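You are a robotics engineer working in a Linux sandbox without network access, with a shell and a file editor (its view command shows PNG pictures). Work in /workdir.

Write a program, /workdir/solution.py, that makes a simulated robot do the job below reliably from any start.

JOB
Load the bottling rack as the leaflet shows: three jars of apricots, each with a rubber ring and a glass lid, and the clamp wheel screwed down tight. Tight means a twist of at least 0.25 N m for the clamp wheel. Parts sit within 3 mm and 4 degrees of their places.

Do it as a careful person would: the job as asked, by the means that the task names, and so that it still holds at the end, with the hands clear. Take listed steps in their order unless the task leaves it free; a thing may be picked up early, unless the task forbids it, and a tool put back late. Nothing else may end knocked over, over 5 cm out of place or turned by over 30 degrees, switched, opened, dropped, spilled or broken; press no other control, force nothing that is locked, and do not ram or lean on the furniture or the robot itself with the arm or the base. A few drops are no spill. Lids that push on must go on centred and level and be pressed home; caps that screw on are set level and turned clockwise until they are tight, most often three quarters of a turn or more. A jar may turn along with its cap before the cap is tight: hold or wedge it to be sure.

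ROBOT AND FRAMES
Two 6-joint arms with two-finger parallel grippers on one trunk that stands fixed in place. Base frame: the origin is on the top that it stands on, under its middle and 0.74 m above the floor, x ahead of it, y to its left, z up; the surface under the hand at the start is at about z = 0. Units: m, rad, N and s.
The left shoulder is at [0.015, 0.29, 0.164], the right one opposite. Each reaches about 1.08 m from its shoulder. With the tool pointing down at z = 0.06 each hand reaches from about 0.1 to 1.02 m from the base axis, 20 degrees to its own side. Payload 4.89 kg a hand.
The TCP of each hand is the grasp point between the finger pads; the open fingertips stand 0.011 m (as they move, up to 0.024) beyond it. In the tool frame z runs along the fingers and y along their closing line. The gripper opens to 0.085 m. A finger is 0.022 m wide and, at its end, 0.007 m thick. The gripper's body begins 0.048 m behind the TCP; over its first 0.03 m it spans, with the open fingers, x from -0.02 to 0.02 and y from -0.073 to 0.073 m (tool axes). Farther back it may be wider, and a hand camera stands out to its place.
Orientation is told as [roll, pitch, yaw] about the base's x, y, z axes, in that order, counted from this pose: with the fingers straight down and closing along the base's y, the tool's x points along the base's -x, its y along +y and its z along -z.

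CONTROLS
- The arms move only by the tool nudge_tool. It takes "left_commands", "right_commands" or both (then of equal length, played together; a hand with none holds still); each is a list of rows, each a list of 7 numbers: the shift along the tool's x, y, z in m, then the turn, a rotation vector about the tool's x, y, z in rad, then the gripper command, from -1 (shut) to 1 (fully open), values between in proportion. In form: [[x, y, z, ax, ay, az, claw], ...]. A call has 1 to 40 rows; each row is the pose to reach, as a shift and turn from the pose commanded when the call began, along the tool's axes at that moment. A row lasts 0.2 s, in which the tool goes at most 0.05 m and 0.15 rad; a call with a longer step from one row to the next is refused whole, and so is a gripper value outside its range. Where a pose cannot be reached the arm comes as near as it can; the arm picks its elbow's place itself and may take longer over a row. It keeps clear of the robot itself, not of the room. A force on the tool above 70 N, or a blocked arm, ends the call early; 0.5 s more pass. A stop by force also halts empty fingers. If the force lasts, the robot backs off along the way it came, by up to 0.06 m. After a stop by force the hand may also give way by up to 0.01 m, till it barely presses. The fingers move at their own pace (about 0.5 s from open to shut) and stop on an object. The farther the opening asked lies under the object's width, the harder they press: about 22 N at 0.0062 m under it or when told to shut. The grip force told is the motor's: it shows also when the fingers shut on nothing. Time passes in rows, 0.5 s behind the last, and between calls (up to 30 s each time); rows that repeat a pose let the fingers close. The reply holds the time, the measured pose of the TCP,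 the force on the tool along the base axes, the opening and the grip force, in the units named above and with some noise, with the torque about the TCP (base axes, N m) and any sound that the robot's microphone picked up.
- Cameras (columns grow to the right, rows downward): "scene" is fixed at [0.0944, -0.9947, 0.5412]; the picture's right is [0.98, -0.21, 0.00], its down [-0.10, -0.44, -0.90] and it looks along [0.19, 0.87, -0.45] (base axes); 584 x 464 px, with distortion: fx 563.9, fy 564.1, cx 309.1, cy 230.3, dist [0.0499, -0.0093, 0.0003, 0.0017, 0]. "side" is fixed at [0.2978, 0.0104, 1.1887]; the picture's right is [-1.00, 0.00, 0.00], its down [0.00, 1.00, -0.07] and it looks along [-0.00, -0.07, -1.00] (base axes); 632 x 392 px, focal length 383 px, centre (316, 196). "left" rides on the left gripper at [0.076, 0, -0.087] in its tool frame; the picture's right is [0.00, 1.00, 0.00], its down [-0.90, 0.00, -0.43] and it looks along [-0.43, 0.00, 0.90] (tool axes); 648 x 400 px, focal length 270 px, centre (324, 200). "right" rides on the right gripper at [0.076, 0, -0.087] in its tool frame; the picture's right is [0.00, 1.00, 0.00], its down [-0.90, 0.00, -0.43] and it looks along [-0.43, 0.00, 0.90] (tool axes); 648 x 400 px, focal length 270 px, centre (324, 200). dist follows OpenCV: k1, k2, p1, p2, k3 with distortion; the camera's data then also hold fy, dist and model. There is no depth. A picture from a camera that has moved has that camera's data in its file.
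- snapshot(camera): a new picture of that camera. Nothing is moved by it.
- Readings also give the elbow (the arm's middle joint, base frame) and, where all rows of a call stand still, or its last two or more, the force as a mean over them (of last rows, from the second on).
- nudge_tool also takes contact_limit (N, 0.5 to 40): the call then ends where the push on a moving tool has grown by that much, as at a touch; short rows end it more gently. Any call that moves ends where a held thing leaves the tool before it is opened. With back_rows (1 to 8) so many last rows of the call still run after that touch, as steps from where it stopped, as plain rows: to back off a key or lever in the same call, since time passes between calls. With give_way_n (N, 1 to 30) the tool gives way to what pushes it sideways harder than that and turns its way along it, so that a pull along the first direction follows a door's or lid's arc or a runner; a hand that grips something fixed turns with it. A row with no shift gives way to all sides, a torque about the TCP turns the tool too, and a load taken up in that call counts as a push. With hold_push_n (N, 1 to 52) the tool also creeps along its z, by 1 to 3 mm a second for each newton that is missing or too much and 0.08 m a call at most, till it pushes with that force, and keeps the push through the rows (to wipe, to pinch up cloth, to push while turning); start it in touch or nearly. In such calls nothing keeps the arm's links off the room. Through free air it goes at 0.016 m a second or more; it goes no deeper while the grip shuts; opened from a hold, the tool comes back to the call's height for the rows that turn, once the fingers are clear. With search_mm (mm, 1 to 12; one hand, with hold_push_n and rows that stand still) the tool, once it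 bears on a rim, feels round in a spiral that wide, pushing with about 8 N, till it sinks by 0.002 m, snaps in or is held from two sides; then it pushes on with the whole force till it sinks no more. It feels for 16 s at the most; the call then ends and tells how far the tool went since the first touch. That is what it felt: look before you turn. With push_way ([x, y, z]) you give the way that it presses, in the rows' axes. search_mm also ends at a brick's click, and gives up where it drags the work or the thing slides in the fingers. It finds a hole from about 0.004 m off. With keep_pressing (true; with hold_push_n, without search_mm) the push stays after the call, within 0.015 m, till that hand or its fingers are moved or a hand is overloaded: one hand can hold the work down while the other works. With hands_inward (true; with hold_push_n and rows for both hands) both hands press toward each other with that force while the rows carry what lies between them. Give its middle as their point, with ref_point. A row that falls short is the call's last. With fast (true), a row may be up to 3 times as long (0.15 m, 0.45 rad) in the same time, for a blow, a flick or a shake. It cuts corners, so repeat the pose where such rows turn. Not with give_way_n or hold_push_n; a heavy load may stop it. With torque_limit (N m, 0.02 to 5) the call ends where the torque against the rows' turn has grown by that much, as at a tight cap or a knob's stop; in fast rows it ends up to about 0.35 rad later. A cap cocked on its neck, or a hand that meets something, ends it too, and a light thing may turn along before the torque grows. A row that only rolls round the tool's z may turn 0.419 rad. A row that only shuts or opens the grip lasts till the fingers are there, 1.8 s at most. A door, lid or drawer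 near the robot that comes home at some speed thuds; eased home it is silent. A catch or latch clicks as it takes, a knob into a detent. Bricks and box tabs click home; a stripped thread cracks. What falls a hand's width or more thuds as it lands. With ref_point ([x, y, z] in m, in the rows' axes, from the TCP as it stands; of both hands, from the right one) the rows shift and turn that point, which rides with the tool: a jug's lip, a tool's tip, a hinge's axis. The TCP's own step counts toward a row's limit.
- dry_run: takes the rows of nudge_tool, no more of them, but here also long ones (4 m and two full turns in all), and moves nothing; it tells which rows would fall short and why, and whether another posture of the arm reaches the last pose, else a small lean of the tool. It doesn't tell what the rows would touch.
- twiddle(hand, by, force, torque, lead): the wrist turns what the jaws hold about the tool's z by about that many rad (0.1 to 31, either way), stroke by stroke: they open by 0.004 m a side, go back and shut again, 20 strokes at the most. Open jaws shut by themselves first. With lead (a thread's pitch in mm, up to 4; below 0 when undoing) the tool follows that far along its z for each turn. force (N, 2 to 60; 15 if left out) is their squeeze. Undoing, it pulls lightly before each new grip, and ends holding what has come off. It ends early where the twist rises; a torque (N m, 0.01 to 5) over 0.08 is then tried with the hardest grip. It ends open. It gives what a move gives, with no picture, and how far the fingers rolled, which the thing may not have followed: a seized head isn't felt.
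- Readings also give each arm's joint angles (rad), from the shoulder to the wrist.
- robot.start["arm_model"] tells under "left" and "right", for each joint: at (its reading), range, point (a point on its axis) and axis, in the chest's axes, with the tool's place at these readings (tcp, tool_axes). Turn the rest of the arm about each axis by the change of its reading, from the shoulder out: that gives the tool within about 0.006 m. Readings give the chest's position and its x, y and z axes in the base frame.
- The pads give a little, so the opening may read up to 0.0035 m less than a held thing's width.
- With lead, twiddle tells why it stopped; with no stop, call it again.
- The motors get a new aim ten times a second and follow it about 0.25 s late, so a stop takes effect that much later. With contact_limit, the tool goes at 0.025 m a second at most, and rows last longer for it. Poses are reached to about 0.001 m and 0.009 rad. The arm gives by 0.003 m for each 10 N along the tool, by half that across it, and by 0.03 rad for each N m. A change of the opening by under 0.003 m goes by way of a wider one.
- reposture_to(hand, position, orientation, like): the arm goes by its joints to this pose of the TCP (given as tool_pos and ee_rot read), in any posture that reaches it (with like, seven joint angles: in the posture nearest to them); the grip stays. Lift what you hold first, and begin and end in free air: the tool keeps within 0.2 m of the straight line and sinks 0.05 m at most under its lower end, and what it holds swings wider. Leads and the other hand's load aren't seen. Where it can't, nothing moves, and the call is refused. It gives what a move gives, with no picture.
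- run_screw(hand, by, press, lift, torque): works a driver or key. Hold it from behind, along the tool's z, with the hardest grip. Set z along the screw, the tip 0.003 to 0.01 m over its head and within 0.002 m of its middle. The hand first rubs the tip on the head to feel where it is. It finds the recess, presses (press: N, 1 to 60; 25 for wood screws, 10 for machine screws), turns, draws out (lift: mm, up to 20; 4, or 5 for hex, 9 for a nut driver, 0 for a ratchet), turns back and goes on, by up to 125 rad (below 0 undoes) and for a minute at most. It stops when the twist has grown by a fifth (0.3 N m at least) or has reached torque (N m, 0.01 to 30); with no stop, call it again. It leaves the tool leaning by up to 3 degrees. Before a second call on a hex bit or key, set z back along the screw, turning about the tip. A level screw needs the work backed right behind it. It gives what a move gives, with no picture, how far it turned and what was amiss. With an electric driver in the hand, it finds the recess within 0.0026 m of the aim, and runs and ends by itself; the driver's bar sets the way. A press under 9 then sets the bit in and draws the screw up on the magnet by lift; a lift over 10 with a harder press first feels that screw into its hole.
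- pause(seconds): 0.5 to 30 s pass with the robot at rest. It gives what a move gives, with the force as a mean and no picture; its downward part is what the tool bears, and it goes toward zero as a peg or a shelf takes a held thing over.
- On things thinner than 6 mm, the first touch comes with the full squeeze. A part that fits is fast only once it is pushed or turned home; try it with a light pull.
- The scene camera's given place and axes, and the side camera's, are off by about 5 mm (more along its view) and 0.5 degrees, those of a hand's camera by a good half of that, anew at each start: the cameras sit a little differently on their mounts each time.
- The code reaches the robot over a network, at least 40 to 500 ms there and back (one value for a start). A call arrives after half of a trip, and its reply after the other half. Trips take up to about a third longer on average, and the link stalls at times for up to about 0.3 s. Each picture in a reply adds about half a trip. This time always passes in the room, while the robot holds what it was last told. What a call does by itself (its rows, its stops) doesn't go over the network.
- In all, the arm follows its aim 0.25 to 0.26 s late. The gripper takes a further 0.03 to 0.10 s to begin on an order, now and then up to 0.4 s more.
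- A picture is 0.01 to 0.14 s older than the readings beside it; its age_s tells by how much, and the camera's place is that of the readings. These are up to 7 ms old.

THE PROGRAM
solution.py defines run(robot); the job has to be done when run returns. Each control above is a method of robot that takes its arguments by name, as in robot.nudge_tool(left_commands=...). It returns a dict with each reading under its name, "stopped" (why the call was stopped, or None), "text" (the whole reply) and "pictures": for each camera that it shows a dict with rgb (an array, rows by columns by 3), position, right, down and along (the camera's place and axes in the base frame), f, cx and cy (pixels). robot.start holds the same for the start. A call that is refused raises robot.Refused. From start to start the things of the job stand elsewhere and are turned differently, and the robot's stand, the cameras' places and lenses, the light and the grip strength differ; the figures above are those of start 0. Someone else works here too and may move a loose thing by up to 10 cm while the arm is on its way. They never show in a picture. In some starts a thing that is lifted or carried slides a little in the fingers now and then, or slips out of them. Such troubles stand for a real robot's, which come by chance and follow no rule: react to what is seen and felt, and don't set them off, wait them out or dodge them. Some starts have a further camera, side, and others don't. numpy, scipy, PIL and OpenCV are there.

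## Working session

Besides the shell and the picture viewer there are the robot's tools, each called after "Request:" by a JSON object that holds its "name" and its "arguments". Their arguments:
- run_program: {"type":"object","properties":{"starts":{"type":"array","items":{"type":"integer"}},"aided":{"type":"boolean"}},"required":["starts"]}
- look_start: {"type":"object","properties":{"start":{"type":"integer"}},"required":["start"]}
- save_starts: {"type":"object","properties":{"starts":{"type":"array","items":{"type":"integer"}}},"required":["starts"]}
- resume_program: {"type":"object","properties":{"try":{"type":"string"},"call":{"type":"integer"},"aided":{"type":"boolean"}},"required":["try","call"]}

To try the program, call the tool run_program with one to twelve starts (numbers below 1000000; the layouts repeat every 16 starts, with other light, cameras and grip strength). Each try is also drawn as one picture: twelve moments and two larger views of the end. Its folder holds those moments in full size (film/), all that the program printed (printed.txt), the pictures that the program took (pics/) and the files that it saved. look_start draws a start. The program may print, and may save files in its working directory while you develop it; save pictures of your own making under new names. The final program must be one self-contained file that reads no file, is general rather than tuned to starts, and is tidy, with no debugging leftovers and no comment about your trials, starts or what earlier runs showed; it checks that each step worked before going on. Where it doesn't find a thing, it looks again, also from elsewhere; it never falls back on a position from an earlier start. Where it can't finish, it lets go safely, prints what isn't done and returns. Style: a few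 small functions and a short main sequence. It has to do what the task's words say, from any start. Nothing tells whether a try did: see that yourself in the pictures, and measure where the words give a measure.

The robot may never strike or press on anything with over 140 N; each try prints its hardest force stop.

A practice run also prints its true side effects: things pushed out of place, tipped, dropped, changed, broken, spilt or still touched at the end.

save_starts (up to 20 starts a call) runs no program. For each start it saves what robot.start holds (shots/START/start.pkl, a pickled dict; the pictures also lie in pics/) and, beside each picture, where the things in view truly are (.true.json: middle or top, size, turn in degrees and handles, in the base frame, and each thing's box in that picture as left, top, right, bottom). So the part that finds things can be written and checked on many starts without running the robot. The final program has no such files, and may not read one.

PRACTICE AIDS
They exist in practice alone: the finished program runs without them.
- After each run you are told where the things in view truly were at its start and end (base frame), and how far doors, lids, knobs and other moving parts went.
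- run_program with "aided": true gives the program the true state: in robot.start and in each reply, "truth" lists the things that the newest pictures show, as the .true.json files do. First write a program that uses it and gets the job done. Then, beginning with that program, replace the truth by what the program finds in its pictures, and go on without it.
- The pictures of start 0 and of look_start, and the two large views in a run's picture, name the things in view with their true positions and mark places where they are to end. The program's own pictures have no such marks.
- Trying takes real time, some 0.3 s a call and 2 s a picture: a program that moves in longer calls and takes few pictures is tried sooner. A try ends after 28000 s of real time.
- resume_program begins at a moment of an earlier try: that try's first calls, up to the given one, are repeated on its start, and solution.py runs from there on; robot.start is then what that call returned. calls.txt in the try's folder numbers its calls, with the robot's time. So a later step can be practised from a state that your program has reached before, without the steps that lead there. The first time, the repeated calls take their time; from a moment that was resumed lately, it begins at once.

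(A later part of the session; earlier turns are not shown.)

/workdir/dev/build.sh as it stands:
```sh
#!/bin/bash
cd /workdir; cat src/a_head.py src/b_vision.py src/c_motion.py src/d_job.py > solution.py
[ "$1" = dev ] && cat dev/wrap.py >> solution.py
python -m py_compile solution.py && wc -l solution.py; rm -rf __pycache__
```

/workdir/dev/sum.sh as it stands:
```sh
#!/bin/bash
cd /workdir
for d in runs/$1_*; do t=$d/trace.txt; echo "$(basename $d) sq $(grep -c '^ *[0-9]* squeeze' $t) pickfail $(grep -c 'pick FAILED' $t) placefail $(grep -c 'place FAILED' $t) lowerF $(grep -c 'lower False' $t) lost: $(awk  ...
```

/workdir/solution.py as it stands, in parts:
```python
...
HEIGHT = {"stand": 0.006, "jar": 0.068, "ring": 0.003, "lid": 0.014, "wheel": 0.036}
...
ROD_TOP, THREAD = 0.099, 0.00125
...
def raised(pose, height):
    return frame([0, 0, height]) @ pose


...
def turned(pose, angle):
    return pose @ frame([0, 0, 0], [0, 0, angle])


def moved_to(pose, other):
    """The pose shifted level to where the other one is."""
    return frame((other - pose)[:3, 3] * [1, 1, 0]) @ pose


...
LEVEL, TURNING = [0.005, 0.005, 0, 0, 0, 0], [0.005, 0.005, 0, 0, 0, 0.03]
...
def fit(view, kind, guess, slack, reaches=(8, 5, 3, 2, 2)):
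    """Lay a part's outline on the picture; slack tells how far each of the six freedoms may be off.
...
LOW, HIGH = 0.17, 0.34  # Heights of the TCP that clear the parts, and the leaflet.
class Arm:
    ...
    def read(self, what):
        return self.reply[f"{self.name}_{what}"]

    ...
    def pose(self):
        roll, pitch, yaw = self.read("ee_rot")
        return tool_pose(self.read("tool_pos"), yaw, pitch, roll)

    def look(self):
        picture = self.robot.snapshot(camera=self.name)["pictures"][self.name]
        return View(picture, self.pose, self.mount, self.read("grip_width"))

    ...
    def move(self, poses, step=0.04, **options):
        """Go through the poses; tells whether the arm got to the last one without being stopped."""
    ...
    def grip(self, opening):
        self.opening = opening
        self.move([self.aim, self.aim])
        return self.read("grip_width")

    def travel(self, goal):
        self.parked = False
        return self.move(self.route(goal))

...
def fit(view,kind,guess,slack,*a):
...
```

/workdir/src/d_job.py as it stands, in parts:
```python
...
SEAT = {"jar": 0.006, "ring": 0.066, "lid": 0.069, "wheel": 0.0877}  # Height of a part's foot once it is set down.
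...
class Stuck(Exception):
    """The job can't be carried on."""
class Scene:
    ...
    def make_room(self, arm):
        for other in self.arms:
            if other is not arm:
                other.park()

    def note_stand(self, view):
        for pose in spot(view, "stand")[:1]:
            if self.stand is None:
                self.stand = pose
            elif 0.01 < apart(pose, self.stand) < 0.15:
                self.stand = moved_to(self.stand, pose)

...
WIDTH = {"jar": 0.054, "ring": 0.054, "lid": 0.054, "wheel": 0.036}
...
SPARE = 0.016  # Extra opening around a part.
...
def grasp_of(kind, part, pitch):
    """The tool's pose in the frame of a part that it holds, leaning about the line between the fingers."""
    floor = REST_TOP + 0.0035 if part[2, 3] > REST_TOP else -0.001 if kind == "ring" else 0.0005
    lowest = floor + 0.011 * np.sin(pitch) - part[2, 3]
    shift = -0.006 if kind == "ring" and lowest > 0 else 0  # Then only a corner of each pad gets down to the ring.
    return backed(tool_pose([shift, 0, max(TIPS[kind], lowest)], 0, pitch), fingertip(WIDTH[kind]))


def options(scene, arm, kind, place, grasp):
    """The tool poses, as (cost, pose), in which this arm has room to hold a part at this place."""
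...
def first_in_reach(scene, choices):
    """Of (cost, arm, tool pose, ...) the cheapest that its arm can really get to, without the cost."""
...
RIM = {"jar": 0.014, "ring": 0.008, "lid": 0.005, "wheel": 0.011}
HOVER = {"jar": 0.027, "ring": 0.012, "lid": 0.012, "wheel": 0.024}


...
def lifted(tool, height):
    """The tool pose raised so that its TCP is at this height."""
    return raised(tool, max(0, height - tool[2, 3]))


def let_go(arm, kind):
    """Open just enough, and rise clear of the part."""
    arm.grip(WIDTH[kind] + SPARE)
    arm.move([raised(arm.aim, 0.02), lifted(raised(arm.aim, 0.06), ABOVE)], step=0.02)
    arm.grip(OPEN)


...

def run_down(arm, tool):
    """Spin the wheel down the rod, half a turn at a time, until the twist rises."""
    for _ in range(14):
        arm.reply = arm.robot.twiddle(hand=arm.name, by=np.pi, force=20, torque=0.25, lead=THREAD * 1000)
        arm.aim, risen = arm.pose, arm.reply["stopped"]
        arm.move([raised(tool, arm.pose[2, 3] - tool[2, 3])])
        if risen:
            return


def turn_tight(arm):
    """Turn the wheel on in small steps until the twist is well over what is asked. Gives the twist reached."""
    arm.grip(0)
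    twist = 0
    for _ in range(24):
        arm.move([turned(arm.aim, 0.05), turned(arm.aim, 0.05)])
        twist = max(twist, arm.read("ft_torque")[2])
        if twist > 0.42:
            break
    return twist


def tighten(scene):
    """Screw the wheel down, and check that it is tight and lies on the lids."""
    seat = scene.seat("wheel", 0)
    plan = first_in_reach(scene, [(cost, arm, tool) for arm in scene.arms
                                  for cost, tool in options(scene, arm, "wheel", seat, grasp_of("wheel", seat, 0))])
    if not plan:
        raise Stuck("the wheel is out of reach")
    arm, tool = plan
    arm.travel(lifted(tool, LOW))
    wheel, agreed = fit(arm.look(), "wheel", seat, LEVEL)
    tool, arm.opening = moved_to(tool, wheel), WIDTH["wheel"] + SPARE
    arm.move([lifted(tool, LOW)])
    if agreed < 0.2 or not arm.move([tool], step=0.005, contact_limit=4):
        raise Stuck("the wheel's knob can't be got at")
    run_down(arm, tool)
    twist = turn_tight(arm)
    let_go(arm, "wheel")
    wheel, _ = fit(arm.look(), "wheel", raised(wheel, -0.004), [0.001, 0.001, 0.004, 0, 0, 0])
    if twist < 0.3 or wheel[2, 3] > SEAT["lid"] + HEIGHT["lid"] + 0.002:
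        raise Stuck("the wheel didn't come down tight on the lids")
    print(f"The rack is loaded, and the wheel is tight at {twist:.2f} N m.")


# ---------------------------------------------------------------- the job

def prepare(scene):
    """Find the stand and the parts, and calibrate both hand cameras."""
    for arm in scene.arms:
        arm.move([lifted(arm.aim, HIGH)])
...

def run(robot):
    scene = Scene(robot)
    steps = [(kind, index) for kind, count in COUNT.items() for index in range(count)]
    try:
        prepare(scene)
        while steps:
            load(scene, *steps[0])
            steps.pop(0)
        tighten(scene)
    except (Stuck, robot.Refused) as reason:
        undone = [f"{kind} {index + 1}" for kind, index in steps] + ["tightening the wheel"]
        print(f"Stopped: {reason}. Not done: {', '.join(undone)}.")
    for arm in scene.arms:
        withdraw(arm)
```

```bash
cd /workdir; dev/sum.sh 025 | cut -c1-110; awk '/== wheel/,0' runs/025_start56/trace.txt | cut -c1-150; for d in runs/025_*; do echo $(basename $d) $(grep "move turn_tight" $d/trace.txt | sed 's/.*Tz \([-0-9.]*\).*/\1/' | tr '\n' ' '); done
```

```text
025_start54 sq 3 pickfail 0 placefail 1 lowerF 1 lost: wheel0/travel  search: jar0 jar1  | maxF 3 | The rack i
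025_start55 sq 3 pickfail 0 placefail 0 lowerF 0 lost:  search: wheel0  | maxF 3 | The rack is loaded, and the
025_start56 sq 3 pickfail 0 placefail 0 lowerF 0 lost:  search: jar2 wheel0  | maxF 7 | Stopped: the wheel did
025_start57 sq 3 pickfail 2 placefail 1 lowerF 0 lost:  search: jar1 wheel0  | maxF 3 | The rack is loaded, an
025_start58 sq 3 pickfail 1 placefail 0 lowerF 0 lost:  search:  | maxF 8 | The rack is loaded, and the wheel 
025_start59 sq 3 pickfail 0 placefail 0 lowerF 1 lost:  search: wheel0 wheel0  | maxF 6 | The rack is loaded, 
025_start62 sq 3 pickfail 0 placefail 0 lowerF 0 lost:  search: jar2 wheel0  | maxF 3 | The rack is loaded, an
025_start64 sq 3 pickfail 1 placefail 0 lowerF 0 lost: ring1/grip  search:  | maxF 3 | The rack is loaded, and
025_start65 sq 3 pickfail 1 placefail 0 lowerF 0 lost:  search: jar1 lid1 wheel0  | maxF 8 | The rack is loade
025_start66 sq 3 pickfail 1 placefail 0 lowerF 0 lost:  search: wheel0  | maxF 3 | The rack is loaded, and the
025_start67 sq 3 pickfail 1 placefail 0 lowerF 0 lost:  search: wheel0  | maxF 5 | The rack is loaded, and the
025_start68 sq 3 pickfail 0 placefail 0 lowerF 0 lost:  search:  | maxF 9 | The rack is loaded, and the wheel 
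  596 == wheel 0
  596 plan_pick left [ 0.33 -0.46  0.04  0.05  0.  ] at 360.0 272.0 41.0
  601   [37] fit_loose wheel q 0.89 at 357.4 271.9 0.0 d -0.6 -0.1 0.0 tilt 0.0 | err 0.4 -0.1 0.0 ttilt 0
  610   [38] seize wheel q 0.64 at 357.5 272.0 0.0 d 0.1 0.0 0.0 tilt 0.0 | err 0.5 -0.0 0.0 ttilt 0
  614 pick held 0.1 -0.0 41.1 w 0.0357
  618 fit_held [39] q 0.47 d -0.0 0.0 0.5 tilt 0.2
  618   [39] find_seat stand q 0.42 at 301.0 41.2 0.0 d -0.6 0.4 0.0 tilt 0.0 | err -1.0 0.2 -0.0 ttilt 0
  626   move lower left at 301.5 41.8 140.4 off 0.2 0.7 24.1 F [0.1, 0.0, -2.3] Tz 0.03 w 0.0357 the force on the tool changed by as much 
  629   move lower left at 301.8 41.2 129.0 off 0.3 -0.6 -11.4 F [0.2, -1.1, -1.7] Tz 0.0 w 0.0357 it sank and bears again, or is held from ['the left
  629 lower True 0.5 0.1 0.7
  637   [40] tighten wheel q 0.33 at 302.4 40.8 87.7 d 1.0 -0.1 0.0 tilt 0.0 | err 0.4 -0.2 -0.3 ttilt 0
  811   move turn_tight left at 301.9 40.9 123.4 off -0.4 0.1 -0.1 F [-3.0, -1.7, 0.1] Tz 0.29 w 0.0359  
  812   move turn_tight left at 301.9 40.9 123.4 off -0.3 0.0 -0.1 F [-3.8, -1.7, 0.7] Tz 0.3 w 0.0359  
  814   move turn_tight left at 301.9 40.8 123.2 off -0.2 -0.1 -0.2 F [-2.6, -1.5, 0.1] Tz 0.39 w 0.0359  
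  815   move turn_tight left at 302.2 40.4 123.1 off 0.2 -0.4 -0.2 F [-5.9, -4.6, 0.5] Tz 0.36 w 0.0359  
  817   move turn_tight left at 302.1 40.0 123.2 off 0.0 -0.7 -0.0 F [-3.2, -5.0, 0.1] Tz 0.41 w 0.0355  
  818   move turn_tight left at 302.0 40.3 123.3 off -0.1 -0.0 0.1 F [-3.0, -4.2, 0.2] Tz 0.41 w 0.0355  
  820   move turn_tight left at 301.8 40.4 123.3 off -0.3 0.1 0.1 F [-3.5, -4.3, -0.6] Tz 0.25 w 0.0355  
  821   move turn_tight left at 301.9 40.1 123.4 off -0.1 -0.3 0.1 F [-3.1, -3.3, 0.3] Tz 0.36 w 0.0355  
  822   move turn_tight left at 301.8 40.3 123.3 off -0.1 0.0 -0.0 F [-2.4, -4.3, -1.2] Tz 0.52 w 0.0355  
  828   [41] tighten wheel q 0.31 at 301.3 42.2 86.2 d -1.1 1.4 2.5 tilt 0.0 | err 0.3 0.2 3.2 ttilt 0
025_start54 0.3 0.24 0.44
025_start55 0.31 0.32 0.37 0.31 0.29 0.22 0.31 0.42 0.43
025_start56 0.29 0.3 0.39 0.36 0.41 0.41 0.25 0.36 0.52
025_start57 0.61
025_start58 0.3 0.35 0.22 0.22 0.41 0.4 0.35 0.32 0.23 0.23 0.29 0.37 0.41 0.41 0.34 0.24 0.31 0.27 0.46
025_start59 0.4 0.17 0.58
025_start62 0.25 0.08 0.39 0.41 0.38 0.61
025_start64 0.22 0.49
025_start65 0.46
025_start66 0.5
025_start67 0.16 0.02 0.38 0.29 0.49
025_start68 0.25 0.24 0.07 0.27 0.05 0.39 0.3 0.28 0.23 0.21 0.26 0.22 0.32 0.31 0.32 0.21 0.18 0.26 0.29 0.38 0.28 0.28 0.27 0.29
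```

```bash
cd /workdir && for d in runs/023_* runs/025_*; do echo -n "$(grep -c twiddle $d/calls.txt)/$(grep -m1 'move turn_tight' $d/trace.txt | awk '{print $8}') "; done; echo; awk '/== wheel/,0' runs/025_start54/trace.txt | grep -v turn_tight | cut -c1-170;  awk '/== ring 1/,/== ring 2/' runs/025_start64/trace.txt | cut -c1-170; grep -B8 -A6 "place FAILED" runs/025_start57/trace.txt | cut -c1-170
```

```text
9/127.3 9/126.4 9/127.6 9/128.5 9/130.5 9/123.6 9/123.5 9/123.2 9/123.2 9/126.0 9/128.4 9/123.9 9/123.5 9/129.9 9/123.4 9/126.1 9/126.3 9/127.4 9/123.6 9/126.9 9/130.1 9/128.6 9/123.2 9/123.5 
  616 == wheel 0
  616 plan_pick left [ 0.39 -0.58  0.04 -0.03  0.  ] at 388.0 204.0 41.0
  624   [39] fit_loose wheel q 0.91 at 388.4 200.0 0.0 d 0.4 0.1 0.0 tilt 0.0 | err 0.4 0.0 0.0 ttilt 0
  637   [40] seize wheel q 0.76 at 388.2 200.1 0.0 d -0.2 0.1 0.0 tilt 0.0 | err 0.2 0.1 0.0 ttilt 0
  641 pick held -0.4 0.0 41.2 w 0.0356
  644   move travel left at 371.7 141.9 171.7 off 65.3 188.3 10.5 F [-0.1, -0.4, 0.4] Tz 0.01 w 0.0 the held thing left the tool; the comman 
  645 place FAILED
  651 plan_pick left [ 0.39 -0.59  0.04 -0.02  0.  ] at 388.0 202.0 41.0
  655   [42] fit_loose wheel q 0.91 at 388.4 201.3 0.0 d 0.6 -0.6 0.0 tilt 0.0 | err 0.4 0.3 0.0 ttilt 0
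  667   [43] seize wheel q 0.75 at 388.7 201.3 0.0 d 0.3 0.1 0.0 tilt 0.0 | err 0.7 0.3 0.0 ttilt 0
  671 pick held 0.2 0.0 41.9 w 0.0357
  675   move travel left at 306.6 -49.4 162.8 off -0.4 -3.0 0.9 F [0.9, -0.4, -2.1] Tz 0.0 w 0.0357  
  675 fit_held [44] q 0.56 d -0.0 -0.0 -0.1 tilt 0.4
  675   [44] find_seat stand q 0.50 at 279.4 -10.5 0.0 d -0.1 0.2 0.0 tilt 0.0 | err -0.6 0.5 -0.0 ttilt 0
  677   move lower left at 281.1 -9.0 156.5 off 1.5 1.6 -1.2 F [0.5, 0.1, -2.8] Tz 0.0 w 0.0357  
  682   move lower left at 279.2 -9.9 133.4 off -0.4 0.7 15.7 F [-0.4, -0.4, -2.2] Tz -0.02 w 0.0357 the force on the tool changed by as much 
  682 lower True -0.4 0.7 3.7
  689   [45] tighten wheel q 0.47 at 279.9 -10.8 87.7 d 0.5 0.3 0.0 tilt 0.0 | err -0.1 0.2 -0.3 ttilt 0
  868   [46] tighten wheel q 0.51 at 278.3 -8.9 83.6 d -2.5 -0.2 -0.1 tilt 0.0 | err 0.3 0.1 0.6 ttilt 0
  870   move withdraw left at 276.9 -11.1 341.9 off -3.6 -0.5 1.9 F [-0.8, 0.4, 0.0] Tz 0.0 w 0.0852  
  304 == ring 1
  304 plan_pick left [ 0.8  -1.32  0.03 -0.24  0.  ] at 258.0 -350.0 34.2
  309   [23] fit_loose ring q 0.88 at 258.1 -349.3 17.5 d -0.7 0.2 0.0 tilt 0.0 | err 0.1 -0.3 0.0 ttilt 0
  317   [24] seize ring q 0.58 at 258.3 -349.5 17.5 d 0.2 0.2 0.0 tilt 0.0 | err 0.3 -0.5 0.0 ttilt 0
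  321 pick held -0.2 -0.0 17.0 w 0.0534
  330   move travel left at 323.8 98.2 135.3 off -2.0 -0.8 -1.7 F [-0.1, -0.1, 0.2] Tz 0.01 w 0.0534  
  330 fit_held [25] q 0.44 d 0.0 0.0 0.1 tilt 0.5
  330   [25] find_seat stand q 0.45 at 344.4 4.9 0.0 d -1.7 -0.5 0.0 tilt 0.0 | err -1.6 -0.1 -0.0 ttilt 0
  330   [25] find_seat jar q 0.82 at 329.1 53.8 6.0 d -0.5 -0.3 0.0 tilt 0.0 | err 0.1 -0.2 -0.0 ttilt 0
  340   move lower left at 329.5 53.4 85.7 off 0.5 -0.2 14.8 F [-0.1, -0.2, -0.7] Tz 0.0 w 0.0534 the force on the tool changed by as much 
  340 lower True 0.5 -0.2 2.8
  353   move grip left at 329.4 53.2 80.1 off 0.2 -0.6 0.0 F [-1.3, 0.4, -0.2] Tz 0.02 w 0.0533 the held thing left the tool; the comman 
  356 squeeze done
  366   move feel_top left at 329.2 53.4 90.6 off 0.1 -0.4 7.9 F [-0.5, 0.0, 0.4] Tz 0.0 w 0.0456 the force on the tool changed by as much 
  367 feel_top -0.1
  367 == ring 2
  644 lower True 0.4 0.1 -4.3
  657   move feel_top right at 247.2 -64.3 104.3 off -0.1 0.7 7.6 F [-0.2, -0.6, 1.0] Tz 0.02 w 0.0463 the force on the tool changed by as much 
  658 feel_top -0.4
  658 == wheel 0
  658 plan_pick right [0.7  1.16 0.04 0.08 0.  ] at 340.0 224.0 41.0
  666   [43] fit_loose wheel q 0.82 at 338.9 223.0 0.0 d -1.4 0.4 0.0 tilt 0.0 | err -0.1 0.0 0.0 ttilt 0
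  676   [44] seize wheel q 0.63 at 339.4 223.3 0.0 d 0.4 -0.3 0.0 tilt 0.0 | err 0.4 0.3 0.0 ttilt 0
  680 pick held -0.0 -0.0 41.5 w 0.0
  680 place FAILED
  686 plan_pick right [0.7  1.17 0.04 0.07 0.  ] at 336.0 224.0 41.0
  689   [46] fit_loose wheel q 0.81 at 336.5 224.4 0.0 d -0.5 1.5 0.0 tilt 0.0 | err 0.5 -0.6 0.0 ttilt 0
  697   [47] seize wheel q 0.65 at 336.8 224.9 0.0 d 0.6 -0.0 0.0 tilt 0.0 | err 0.8 -0.1 0.0 ttilt 0
  700 pick held 0.4 0.0 41.1 w 0.0355
  704   move travel right at 307.2 12.1 159.5 off 0.3 -2.1 -1.6 F [0.1, -0.1, -2.0] Tz -0.03 w 0.0355  
  704 fit_held [48] q 0.19 d -0.0 -0.0 3.1 tilt 0.2
```

```bash
cd /workdir && for d in runs/01[5-8]_* runs/023_* runs/025_*; do grep -m1 "tighten wheel" $d/trace.txt | sed 's/.* q \([0-9.]*\).*err \([-0-9.]*\) \([-0-9.]*\).*/\1:\2,\3/'; done | sort | head -14 | tr '\n' ' '; echo; for k in "seize jar" "seize ring" "seize lid" "seize wheel" "fit_loose jar" "fit_loose ring" "fit_loose lid" "fit_loose wheel" "find_seat jar" "find_seat ring" "find_seat stand"; do echo "$k: $(cat runs/023_*/trace.txt runs/025_*/trace.txt | grep "$k q" | sed 's/.* q \([0-9.]*\).*/\1/' | sort | head -9 | tr '\n' ' ')"; done; for k in jar ring lid wheel; do echo "held $k: $(cat runs/023_*/trace.txt runs/025_*/trace.txt | awk -v k=$k '/==/{s=$3} /fit_held/&&s==k{print $5}' | sort | head -8 | tr '\n' ' ')"; done; echo "mount: $(cat runs/023_*/trace.txt runs/025_*/trace.txt | grep fit_mount | sed 's/.* q \([0-9.]*\).*/\1/' | sort | head -9 | tr '\n' ' ')"
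```

```text
0.33:0.4,-0.2 0.35:0.1,-0.6 0.38:-0.0,0.3 0.38:0.1,0.1 0.38:0.3,1.1 0.38:0.5,0.0 0.40:0.5,0.2 0.42:0.8,-0.3 0.42:0.8,0.0 0.44:-0.0,-0.1 0.44:0.4,0.2 0.44:0.4,0.4 0.44:0.4,0.6 0.44:0.5,0.6 
seize jar: 0.01 0.54 0.56 0.58 0.59 0.59 0.60 0.62 0.64 
seize ring: 0.47 0.50 0.50 0.51 0.51 0.51 0.52 0.52 0.52 
seize lid: 0.01 0.46 0.49 0.50 0.53 0.54 0.56 0.57 0.57 
seize wheel: 0.57 0.60 0.63 0.63 0.64 0.65 0.65 0.65 0.67 
fit_loose jar: 0.00 0.07 0.08 0.08 0.10 0.47 0.63 0.66 0.71 
fit_loose ring: 0.77 0.79 0.80 0.81 0.82 0.82 0.83 0.83 0.83 
fit_loose lid: 0.53 0.58 0.58 0.58 0.60 0.61 0.61 0.62 0.64 
fit_loose wheel: 0.81 0.81 0.82 0.83 0.83 0.84 0.86 0.88 0.88 
find_seat jar: 0.54 0.67 0.69 0.70 0.71 0.72 0.73 0.74 0.74 
find_seat ring: 0.53 0.60 0.62 0.63 0.64 0.65 0.67 0.69 0.70 
find_seat stand: 0.24 0.29 0.29 0.32 0.33 0.33 0.33 0.34 0.34 
held jar: 0.30 0.33 0.34 0.41 0.41 0.42 0.42 0.42 
held ring: 0.36 0.37 0.38 0.38 0.39 0.40 0.40 0.41 
held lid: 0.33 0.35 0.44 0.47 0.50 0.50 0.51 0.51 
held wheel: 0.12 0.18 0.19 0.42 0.43 0.44 0.46 0.47 
mount: 0.64 0.65 0.65 0.66 0.66 0.66 0.67 0.68 0.68 grep: runs/015_start1/trace.txt: No such file or directory
grep: runs/015_start14/trace.txt: No such file or directory
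grep: runs/016_start0/trace.txt: No such file or directory
grep: runs/016_start1/trace.txt: No such file or directory
grep: runs/016_start11/trace.txt: No such file or directory
```

```bash
cd /workdir && python - <<'EOF'
s=open('src/d_job.py').read()
i=s.index('def run_down'); j=s.index('# ---------------------------------------------------------------- the job')
s=s[:i]+'''def turn_tight(arm):
    """Turn the wheel on in small steps until the twist is well over what is asked. Gives the twist reached."""
    arm.grip(0)
    twist = 0
    for _ in range(24):
        arm.move([turned(arm.aim, 0.05), turned(arm.aim, 0.05)])
        twist = max(twist, arm.read("ft_torque")[2])
        if twist > 0.42:
            break
    arm.grip(WIDTH["wheel"] + SPARE)
    return twist


def screw_down(arm, tool):
    """Spin the wheel down the rod by half turns until it is tight. Gives how far it went down, and the twist."""
    for half_turns in range(16):
        arm.reply = arm.robot.twiddle(hand=arm.name, by=np.pi, force=20, torque=TIGHT, lead=THREAD * 1000)
        arm.aim, risen = arm.pose, arm.reply["stopped"]
        arm.move([raised(tool, arm.pose[2, 3] - tool[2, 3])])
        twist = turn_tight(arm) if risen else 0
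        if twist > 1.2 * TIGHT:
            break
    return half_turns / 2 * THREAD, twist


def tighten(scene):
    """Screw the wheel down, and check that it is tight and has come all the way to the lids."""
    seat = scene.seat("wheel", 0)
    plan = first_in_reach(scene, [(cost, arm, tool) for arm in scene.arms
                                  for cost, tool in options(scene, arm, "wheel", seat, grasp_of("wheel", seat, 0))])
    if not plan:
        raise Stuck("the wheel is out of reach")
    arm, tool = plan
    arm.travel(lifted(tool, LOW))
    wheel, agreed = fit(arm.look(), "wheel", seat, LEVEL)
    tool, arm.opening = moved_to(tool, wheel if agreed > 0.2 else seat), WIDTH["wheel"] + SPARE
    arm.move([lifted(tool, LOW)])
    if not arm.move([tool], step=0.005, contact_limit=4):
        raise Stuck("the wheel's knob can't be got at")
    sunk, twist = screw_down(arm, tool)
    let_go(arm, "wheel")
    if twist < TIGHT or SEAT["wheel"] - sunk > SEAT["lid"] + HEIGHT["lid"] + 0.002:
        raise Stuck("the wheel didn't come down tight on the lids")
    print(f"The rack is loaded, and the wheel is tight at {twist:.2f} N m.")


'''+s[j:]
a='''HOVER = {"jar": 0.027, "ring": 0.012, "lid": 0.012, "wheel": 0.024}
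'''
assert a in s
s=s.replace(a,a+'''TIGHT = 0.25  # The least twist for the wheel (N m).
''')
open('src/d_job.py','w').write(s)
EOF
dev/build.sh; awk 'length>120{print FILENAME":"FNR": "length}' solution.py; grep -B7 -A3 "lower False" runs/025_start59/trace.txt runs/025_start54/trace.txt -h | cut -c1-200
```

```text
1048 solution.py
  608   [39] fit_loose wheel q 0.90 at 178.5 140.1 0.0 d -1.2 -1.0 0.0 tilt 0.0 | err 0.5 0.1 0.0 ttilt 0
  616   [40] seize wheel q 0.76 at 178.7 140.0 0.0 d 0.2 0.0 0.0 tilt 0.0 | err 0.7 -0.0 0.0 ttilt 0
  620 pick held -0.1 0.0 40.8 w 0.0356
  623 fit_held [41] q 0.12 d 0.0 -0.0 1.8 tilt 0.1
  623   [41] find_seat stand q 0.45 at 382.4 54.7 0.0 d 0.1 -0.0 0.0 tilt 0.0 | err -0.6 -0.3 -0.0 ttilt 0
  632   move lower left at 382.6 54.4 140.1 off 0.3 -0.3 23.6 F [0.5, -0.4, -1.6] Tz 0.0 w 0.0356 the force on the tool changed by as much 
  649   move lower left at 382.4 51.1 139.5 off -0.2 -3.3 -0.6 F [4.0, 0.5, 5.0] Tz 0.01 w 0.0356  ['the left tool went since the first touch: [-0.0003, -0.0031, -0.0005]']
  649 lower False 0.1 -3.6 11.0
  655 fit_held [43] q 0.18 d 0.0 -0.0 1.3 tilt 0.1
  655   [43] find_seat stand q 0.47 at 382.6 54.6 0.0 d 0.2 -0.1 0.0 tilt 0.0 | err -0.4 -0.4 -0.0 ttilt 0
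  660   move lower left at 382.5 54.8 139.8 off 0.1 0.1 23.3 F [0.1, 0.0, -1.2] Tz -0.03 w 0.0356 the force on the tool changed by as much 
--
   89   [10] fit_loose jar q 0.83 at 129.6 173.2 0.0 d -3.8 -0.7 0.0 tilt 0.0 | err 0.6 0.2 0.0 ttilt 0
   99   [11] seize jar q 0.65 at 129.4 173.4 0.0 d 0.1 0.3 0.0 tilt 0.0 | err 0.4 0.4 0.0 ttilt 0
  102 pick held -0.2 -0.0 46.0 w 0.0533
  109 fit_held [12] q 0.59 d -0.0 -0.0 4.6 tilt 0.2
  109   [12] find_seat stand q 0.88 at 279.6 -10.2 0.0 d 0.0 0.1 0.0 tilt 0.0 | err 0.6 -0.2 0.0 ttilt 0
  120   move lower right at 309.5 -51.0 55.8 off -0.6 0.9 20.4 F [0.3, -0.8, -1.0] Tz -0.01 w 0.0533 the force on the tool changed by as much 
  126   move lower right at 309.9 -54.1 56.3 off 0.4 -3.1 0.5 F [-0.2, 0.4, -2.4] Tz -0.04 w 0.0533 it sank and bears again, or is held from ['the right tool went since the first touch: [-0.0002, -0.0
  126 lower False -0.2 -2.2 8.9
  130   move place right at 307.7 -55.7 248.8 off -2.2 -0.4 -1.2 F [-0.8, -0.2, -1.2] Tz 0.05 w 0.0533  
  133   move travel right at 347.8 -76.3 161.1 off 2.4 3.2 -0.3 F [0.2, -0.2, -2.8] Tz 0.01 w 0.0533  
  133 fit_held [14] q 0.57 d 0.0 -0.0 -8.2 tilt 0.4
```

```bash
cd /workdir && cp -r src src_v6 && sed -n '/^# -* what is where/,/^def survey/p' solution.py | head -90; sed -n '/^def press_home/,/^def set_aside/p' solution.py; sed -n '/^def load/,/^def turn_tight/p' solution.py; grep -n -i "start\b\|trial\|run \|debug" solution.py | cut -c1-140
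```

```text
# ---------------------------------------------------------------- what is where

COUNT = {"jar": 3, "ring": 3, "lid": 3, "wheel": 1}
SEAT = {"jar": 0.006, "ring": 0.066, "lid": 0.069, "wheel": 0.0877}  # Height of a part's foot once it is set down.
TABLE = 0.68, 0.83  # How far the table goes ahead and to either side.
# Hand poses to look from, as x, y, yaw and pitch for the left arm; the right arm mirrors them.
LOOKOUTS = ([(0.45, 0.1, 0, 0.25), (0.26, 0.08, 0, 0.3)],
            [(0.48, 0.45, 0, 0.2), (0.34, 0.45, 0, 0.55), (0.17, 0.7, 1.2, 0.55)])
NOWHERE = frame([9, 9, 0])


class Stuck(Exception):
    """The job can't be carried on."""


class Scene:
    """The arms, the stand, the loose parts, the places on the ring rest and how high each socket is filled."""

    def __init__(self, robot):
        self.arms = [Arm(robot, "left"), Arm(robot, "right")]
        self.stand, self.loose, self.rail, self.filled = None, [], [], [SOCKET_TOP] * 3
        self.barred = []  # Tool poses that the arms didn't get to after all.

    def parts(self, kind):
        return [pose for other, pose in self.loose if other == kind]

    def forget(self, pose):
        self.loose = [(kind, other) for kind, other in self.loose if apart(pose, other) > 0.035]

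    def bars(self, tool):
        return any(apart(tool, other) < 0.01 and np.allclose(tool, other, atol=0.4) for other in self.barred)

    def make_room(self, arm):
        for other in self.arms:
            if other is not arm:
                other.park()

    def note_stand(self, view):
        for pose in spot(view, "stand")[:1]:
            if self.stand is None:
                self.stand = pose
            elif 0.01 < apart(pose, self.stand) < 0.15:
                self.stand = moved_to(self.stand, pose)

    def note(self, view):
        """Bring what is known up to date with a picture taken by an empty hand."""
        if max(self.filled) == SOCKET_TOP:
            self.note_stand(view)
        for index, top in enumerate(self.filled):
            if top > SOCKET_TOP:
                view.hide(socket_of(self.stand, index), SOCKET_RIM, top)
        self.loose = [(kind, pose) for kind, pose in self.loose if not view.shows_table(pose)]
        for kind in COUNT:
            for pose in spot(view, kind):
                on_table = pose[0, 3] < TABLE[0] and abs(pose[1, 3]) < TABLE[1]
                if on_table and (self.stand is None or apart(pose, self.stand) > 0.06):
                    self.forget(pose)
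                    self.loose.append((kind, pose))
                    if pose[2, 3] > 0:
                        self.rail = [other for other in self.rail if apart(pose, other) > 0.04] + [pose]

    def seat(self, kind, index):
        return raised(self.stand if kind == "wheel" else socket_of(self.stand, index), SEAT[kind])

    def posts(self, place=NOWHERE):
        """Upright posts that stand for everything but the part at this place."""
        things = [(pose, RADIUS[kind], pose[2, 3] + HEIGHT[kind]) for kind, pose in self.loose if kind != "wheel"]
        for pose in self.parts("wheel"):
            things += [(pose, RADIUS["wheel"], 0.004), (pose, 0.02, HEIGHT["wheel"])]
        things += [(socket_of(self.stand, k), RADIUS["jar"], top) for k, top in enumerate(self.filled)]
        things += [(self.stand, 0.005, ROD_TOP)]
        things = [thing for thing in things if apart(thing[0], place) > 0.025]
        things += [(self.stand, RADIUS["stand"], HEIGHT["stand"]), (np.eye(4), 0.07, 1)]
        for pose in self.rail:
            things += [(pose, 0.045, REST_TOP)]
            things += [(pose @ frame([x, 0, 0]), 0.009, RAIL_TOP) for x in (-0.04, -0.025, 0.025, 0.04)]
        things += [(frame(arm.base), radius, top) for arm in self.arms for radius, top in ((0.075, 0.1), (0.06, 0.24))]
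        return np.array([[*pose[:2, 3], radius, top] for pose, radius, top in things])


def survey(scene, satisfied):
def press_home(arm, kind, seat):
    """Press on a part that was set down, and squeeze it into line where it is cocked. Tells whether it is there."""
    shoulder, outward = raised(seat, SEAT["ring"] - SEAT[kind]), np.arctan2(seat[1, 0], seat[0, 0])
    top = shoulder if kind == "jar" else raised(seat, HEIGHT[kind])
    cocked = kind == "ring"  # A ring is let go above its seat, and may have caught on the neck.
    for yaw in (yaw_pitch(arm.aim)[0], *(outward + slant for slant in (0.8, -0.8, 0, 0.8, -0.8))):
        if cocked:
            squeeze(arm, shoulder, yaw)
        excess = feel_top(arm, top, yaw)
        cocked = excess > 0.0015
        if not cocked:
            return excess > -0.002
    raise Stuck(f"a {kind} stays cocked")


def set_aside(scene, arm, kind, grasp):
def load(scene, kind, index):
    """Fetch one part and seat it, starting over where it was moved, missed or lost on the way."""
    for _ in range(10):
        hold = pick(scene, kind, index)
        if not hold:
            continue
        arm, grasp = hold
        seat = place(scene, arm, kind, index, grasp)
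        if seat is None and holds(arm, kind):
            set_aside(scene, arm, kind, grasp)
        let_go(arm, kind)
        if seat is not None and kind == "wheel":
            return
        if seat is not None and press_home(arm, kind, seat):
            scene.filled[index] = max(scene.filled[index], SEAT[kind] + HEIGHT[kind])
            return
        arm.opening = OPEN
        look_around(scene, arm)
    raise Stuck(f"no {kind} could be fetched and seated")


def turn_tight(arm):
410:        self.robot, self.name, self.reply = robot, name, robot.start
412:        self.base = np.add(robot.start["chest position"], robot.start["arm_model"][name]["point"][0])
414:        picture = robot.start["pictures"][name]
458:        start, end = self.polar(self.pose), self.polar(goal)
459:        start[2], end[2] = max(start[2], LOW), max(end[2], LOW)
460:        way = np.linspace(start, end, 2 + int(max(abs(end - start)[[1, 3]]) / 0.25))
461:        spread = min(abs(end[1] - start[1]) / 2, 1.2)
463:        return [self.from_polar(*point) for point in (start, *way, end)] + [goal]
481:        for start, goal in zip([self.aim] + poses, poses):
482:            change = np.linalg.inv(start) @ goal
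484:            rows += [between(start, goal, (k + 1) / count) for k in range(count)]
```

```bash
cd /workdir && python - <<'EOF'
def sub(path, pairs):
    s=open(path).read()
    for a,b in pairs:
        assert s.count(a)==1,(path,s.count(a),a)
        s=s.replace(a,b)
    open(path,'w').write(s)
sub('src/d_job.py',[
('''    def make_room(self, arm):
''','''    def make_room(self, arm):
        """Send the other arm out of the way."""
'''),
('''    def note_stand(self, view):
''','''    def note_stand(self, view):
        """Take the stand's rough place from a picture, where it wasn't known or has been moved."""
'''),
('''    def seat(self, kind, index):
''','''    def seat(self, kind, index):
        """Where a part is to be set down: over one of the sockets, or on the rod."""
'''),
('''def run(robot):
''','''def run(robot):
    """All the jars, then the rings, the lids and the wheel, as the leaflet has them."""
'''),
])
EOF
dev/build.sh; md5sum solution.py; cp solution.py dev/final_a.py
```

```text
1052 solution.py
862773e32d133503040ab7ac337985b8  solution.py
```

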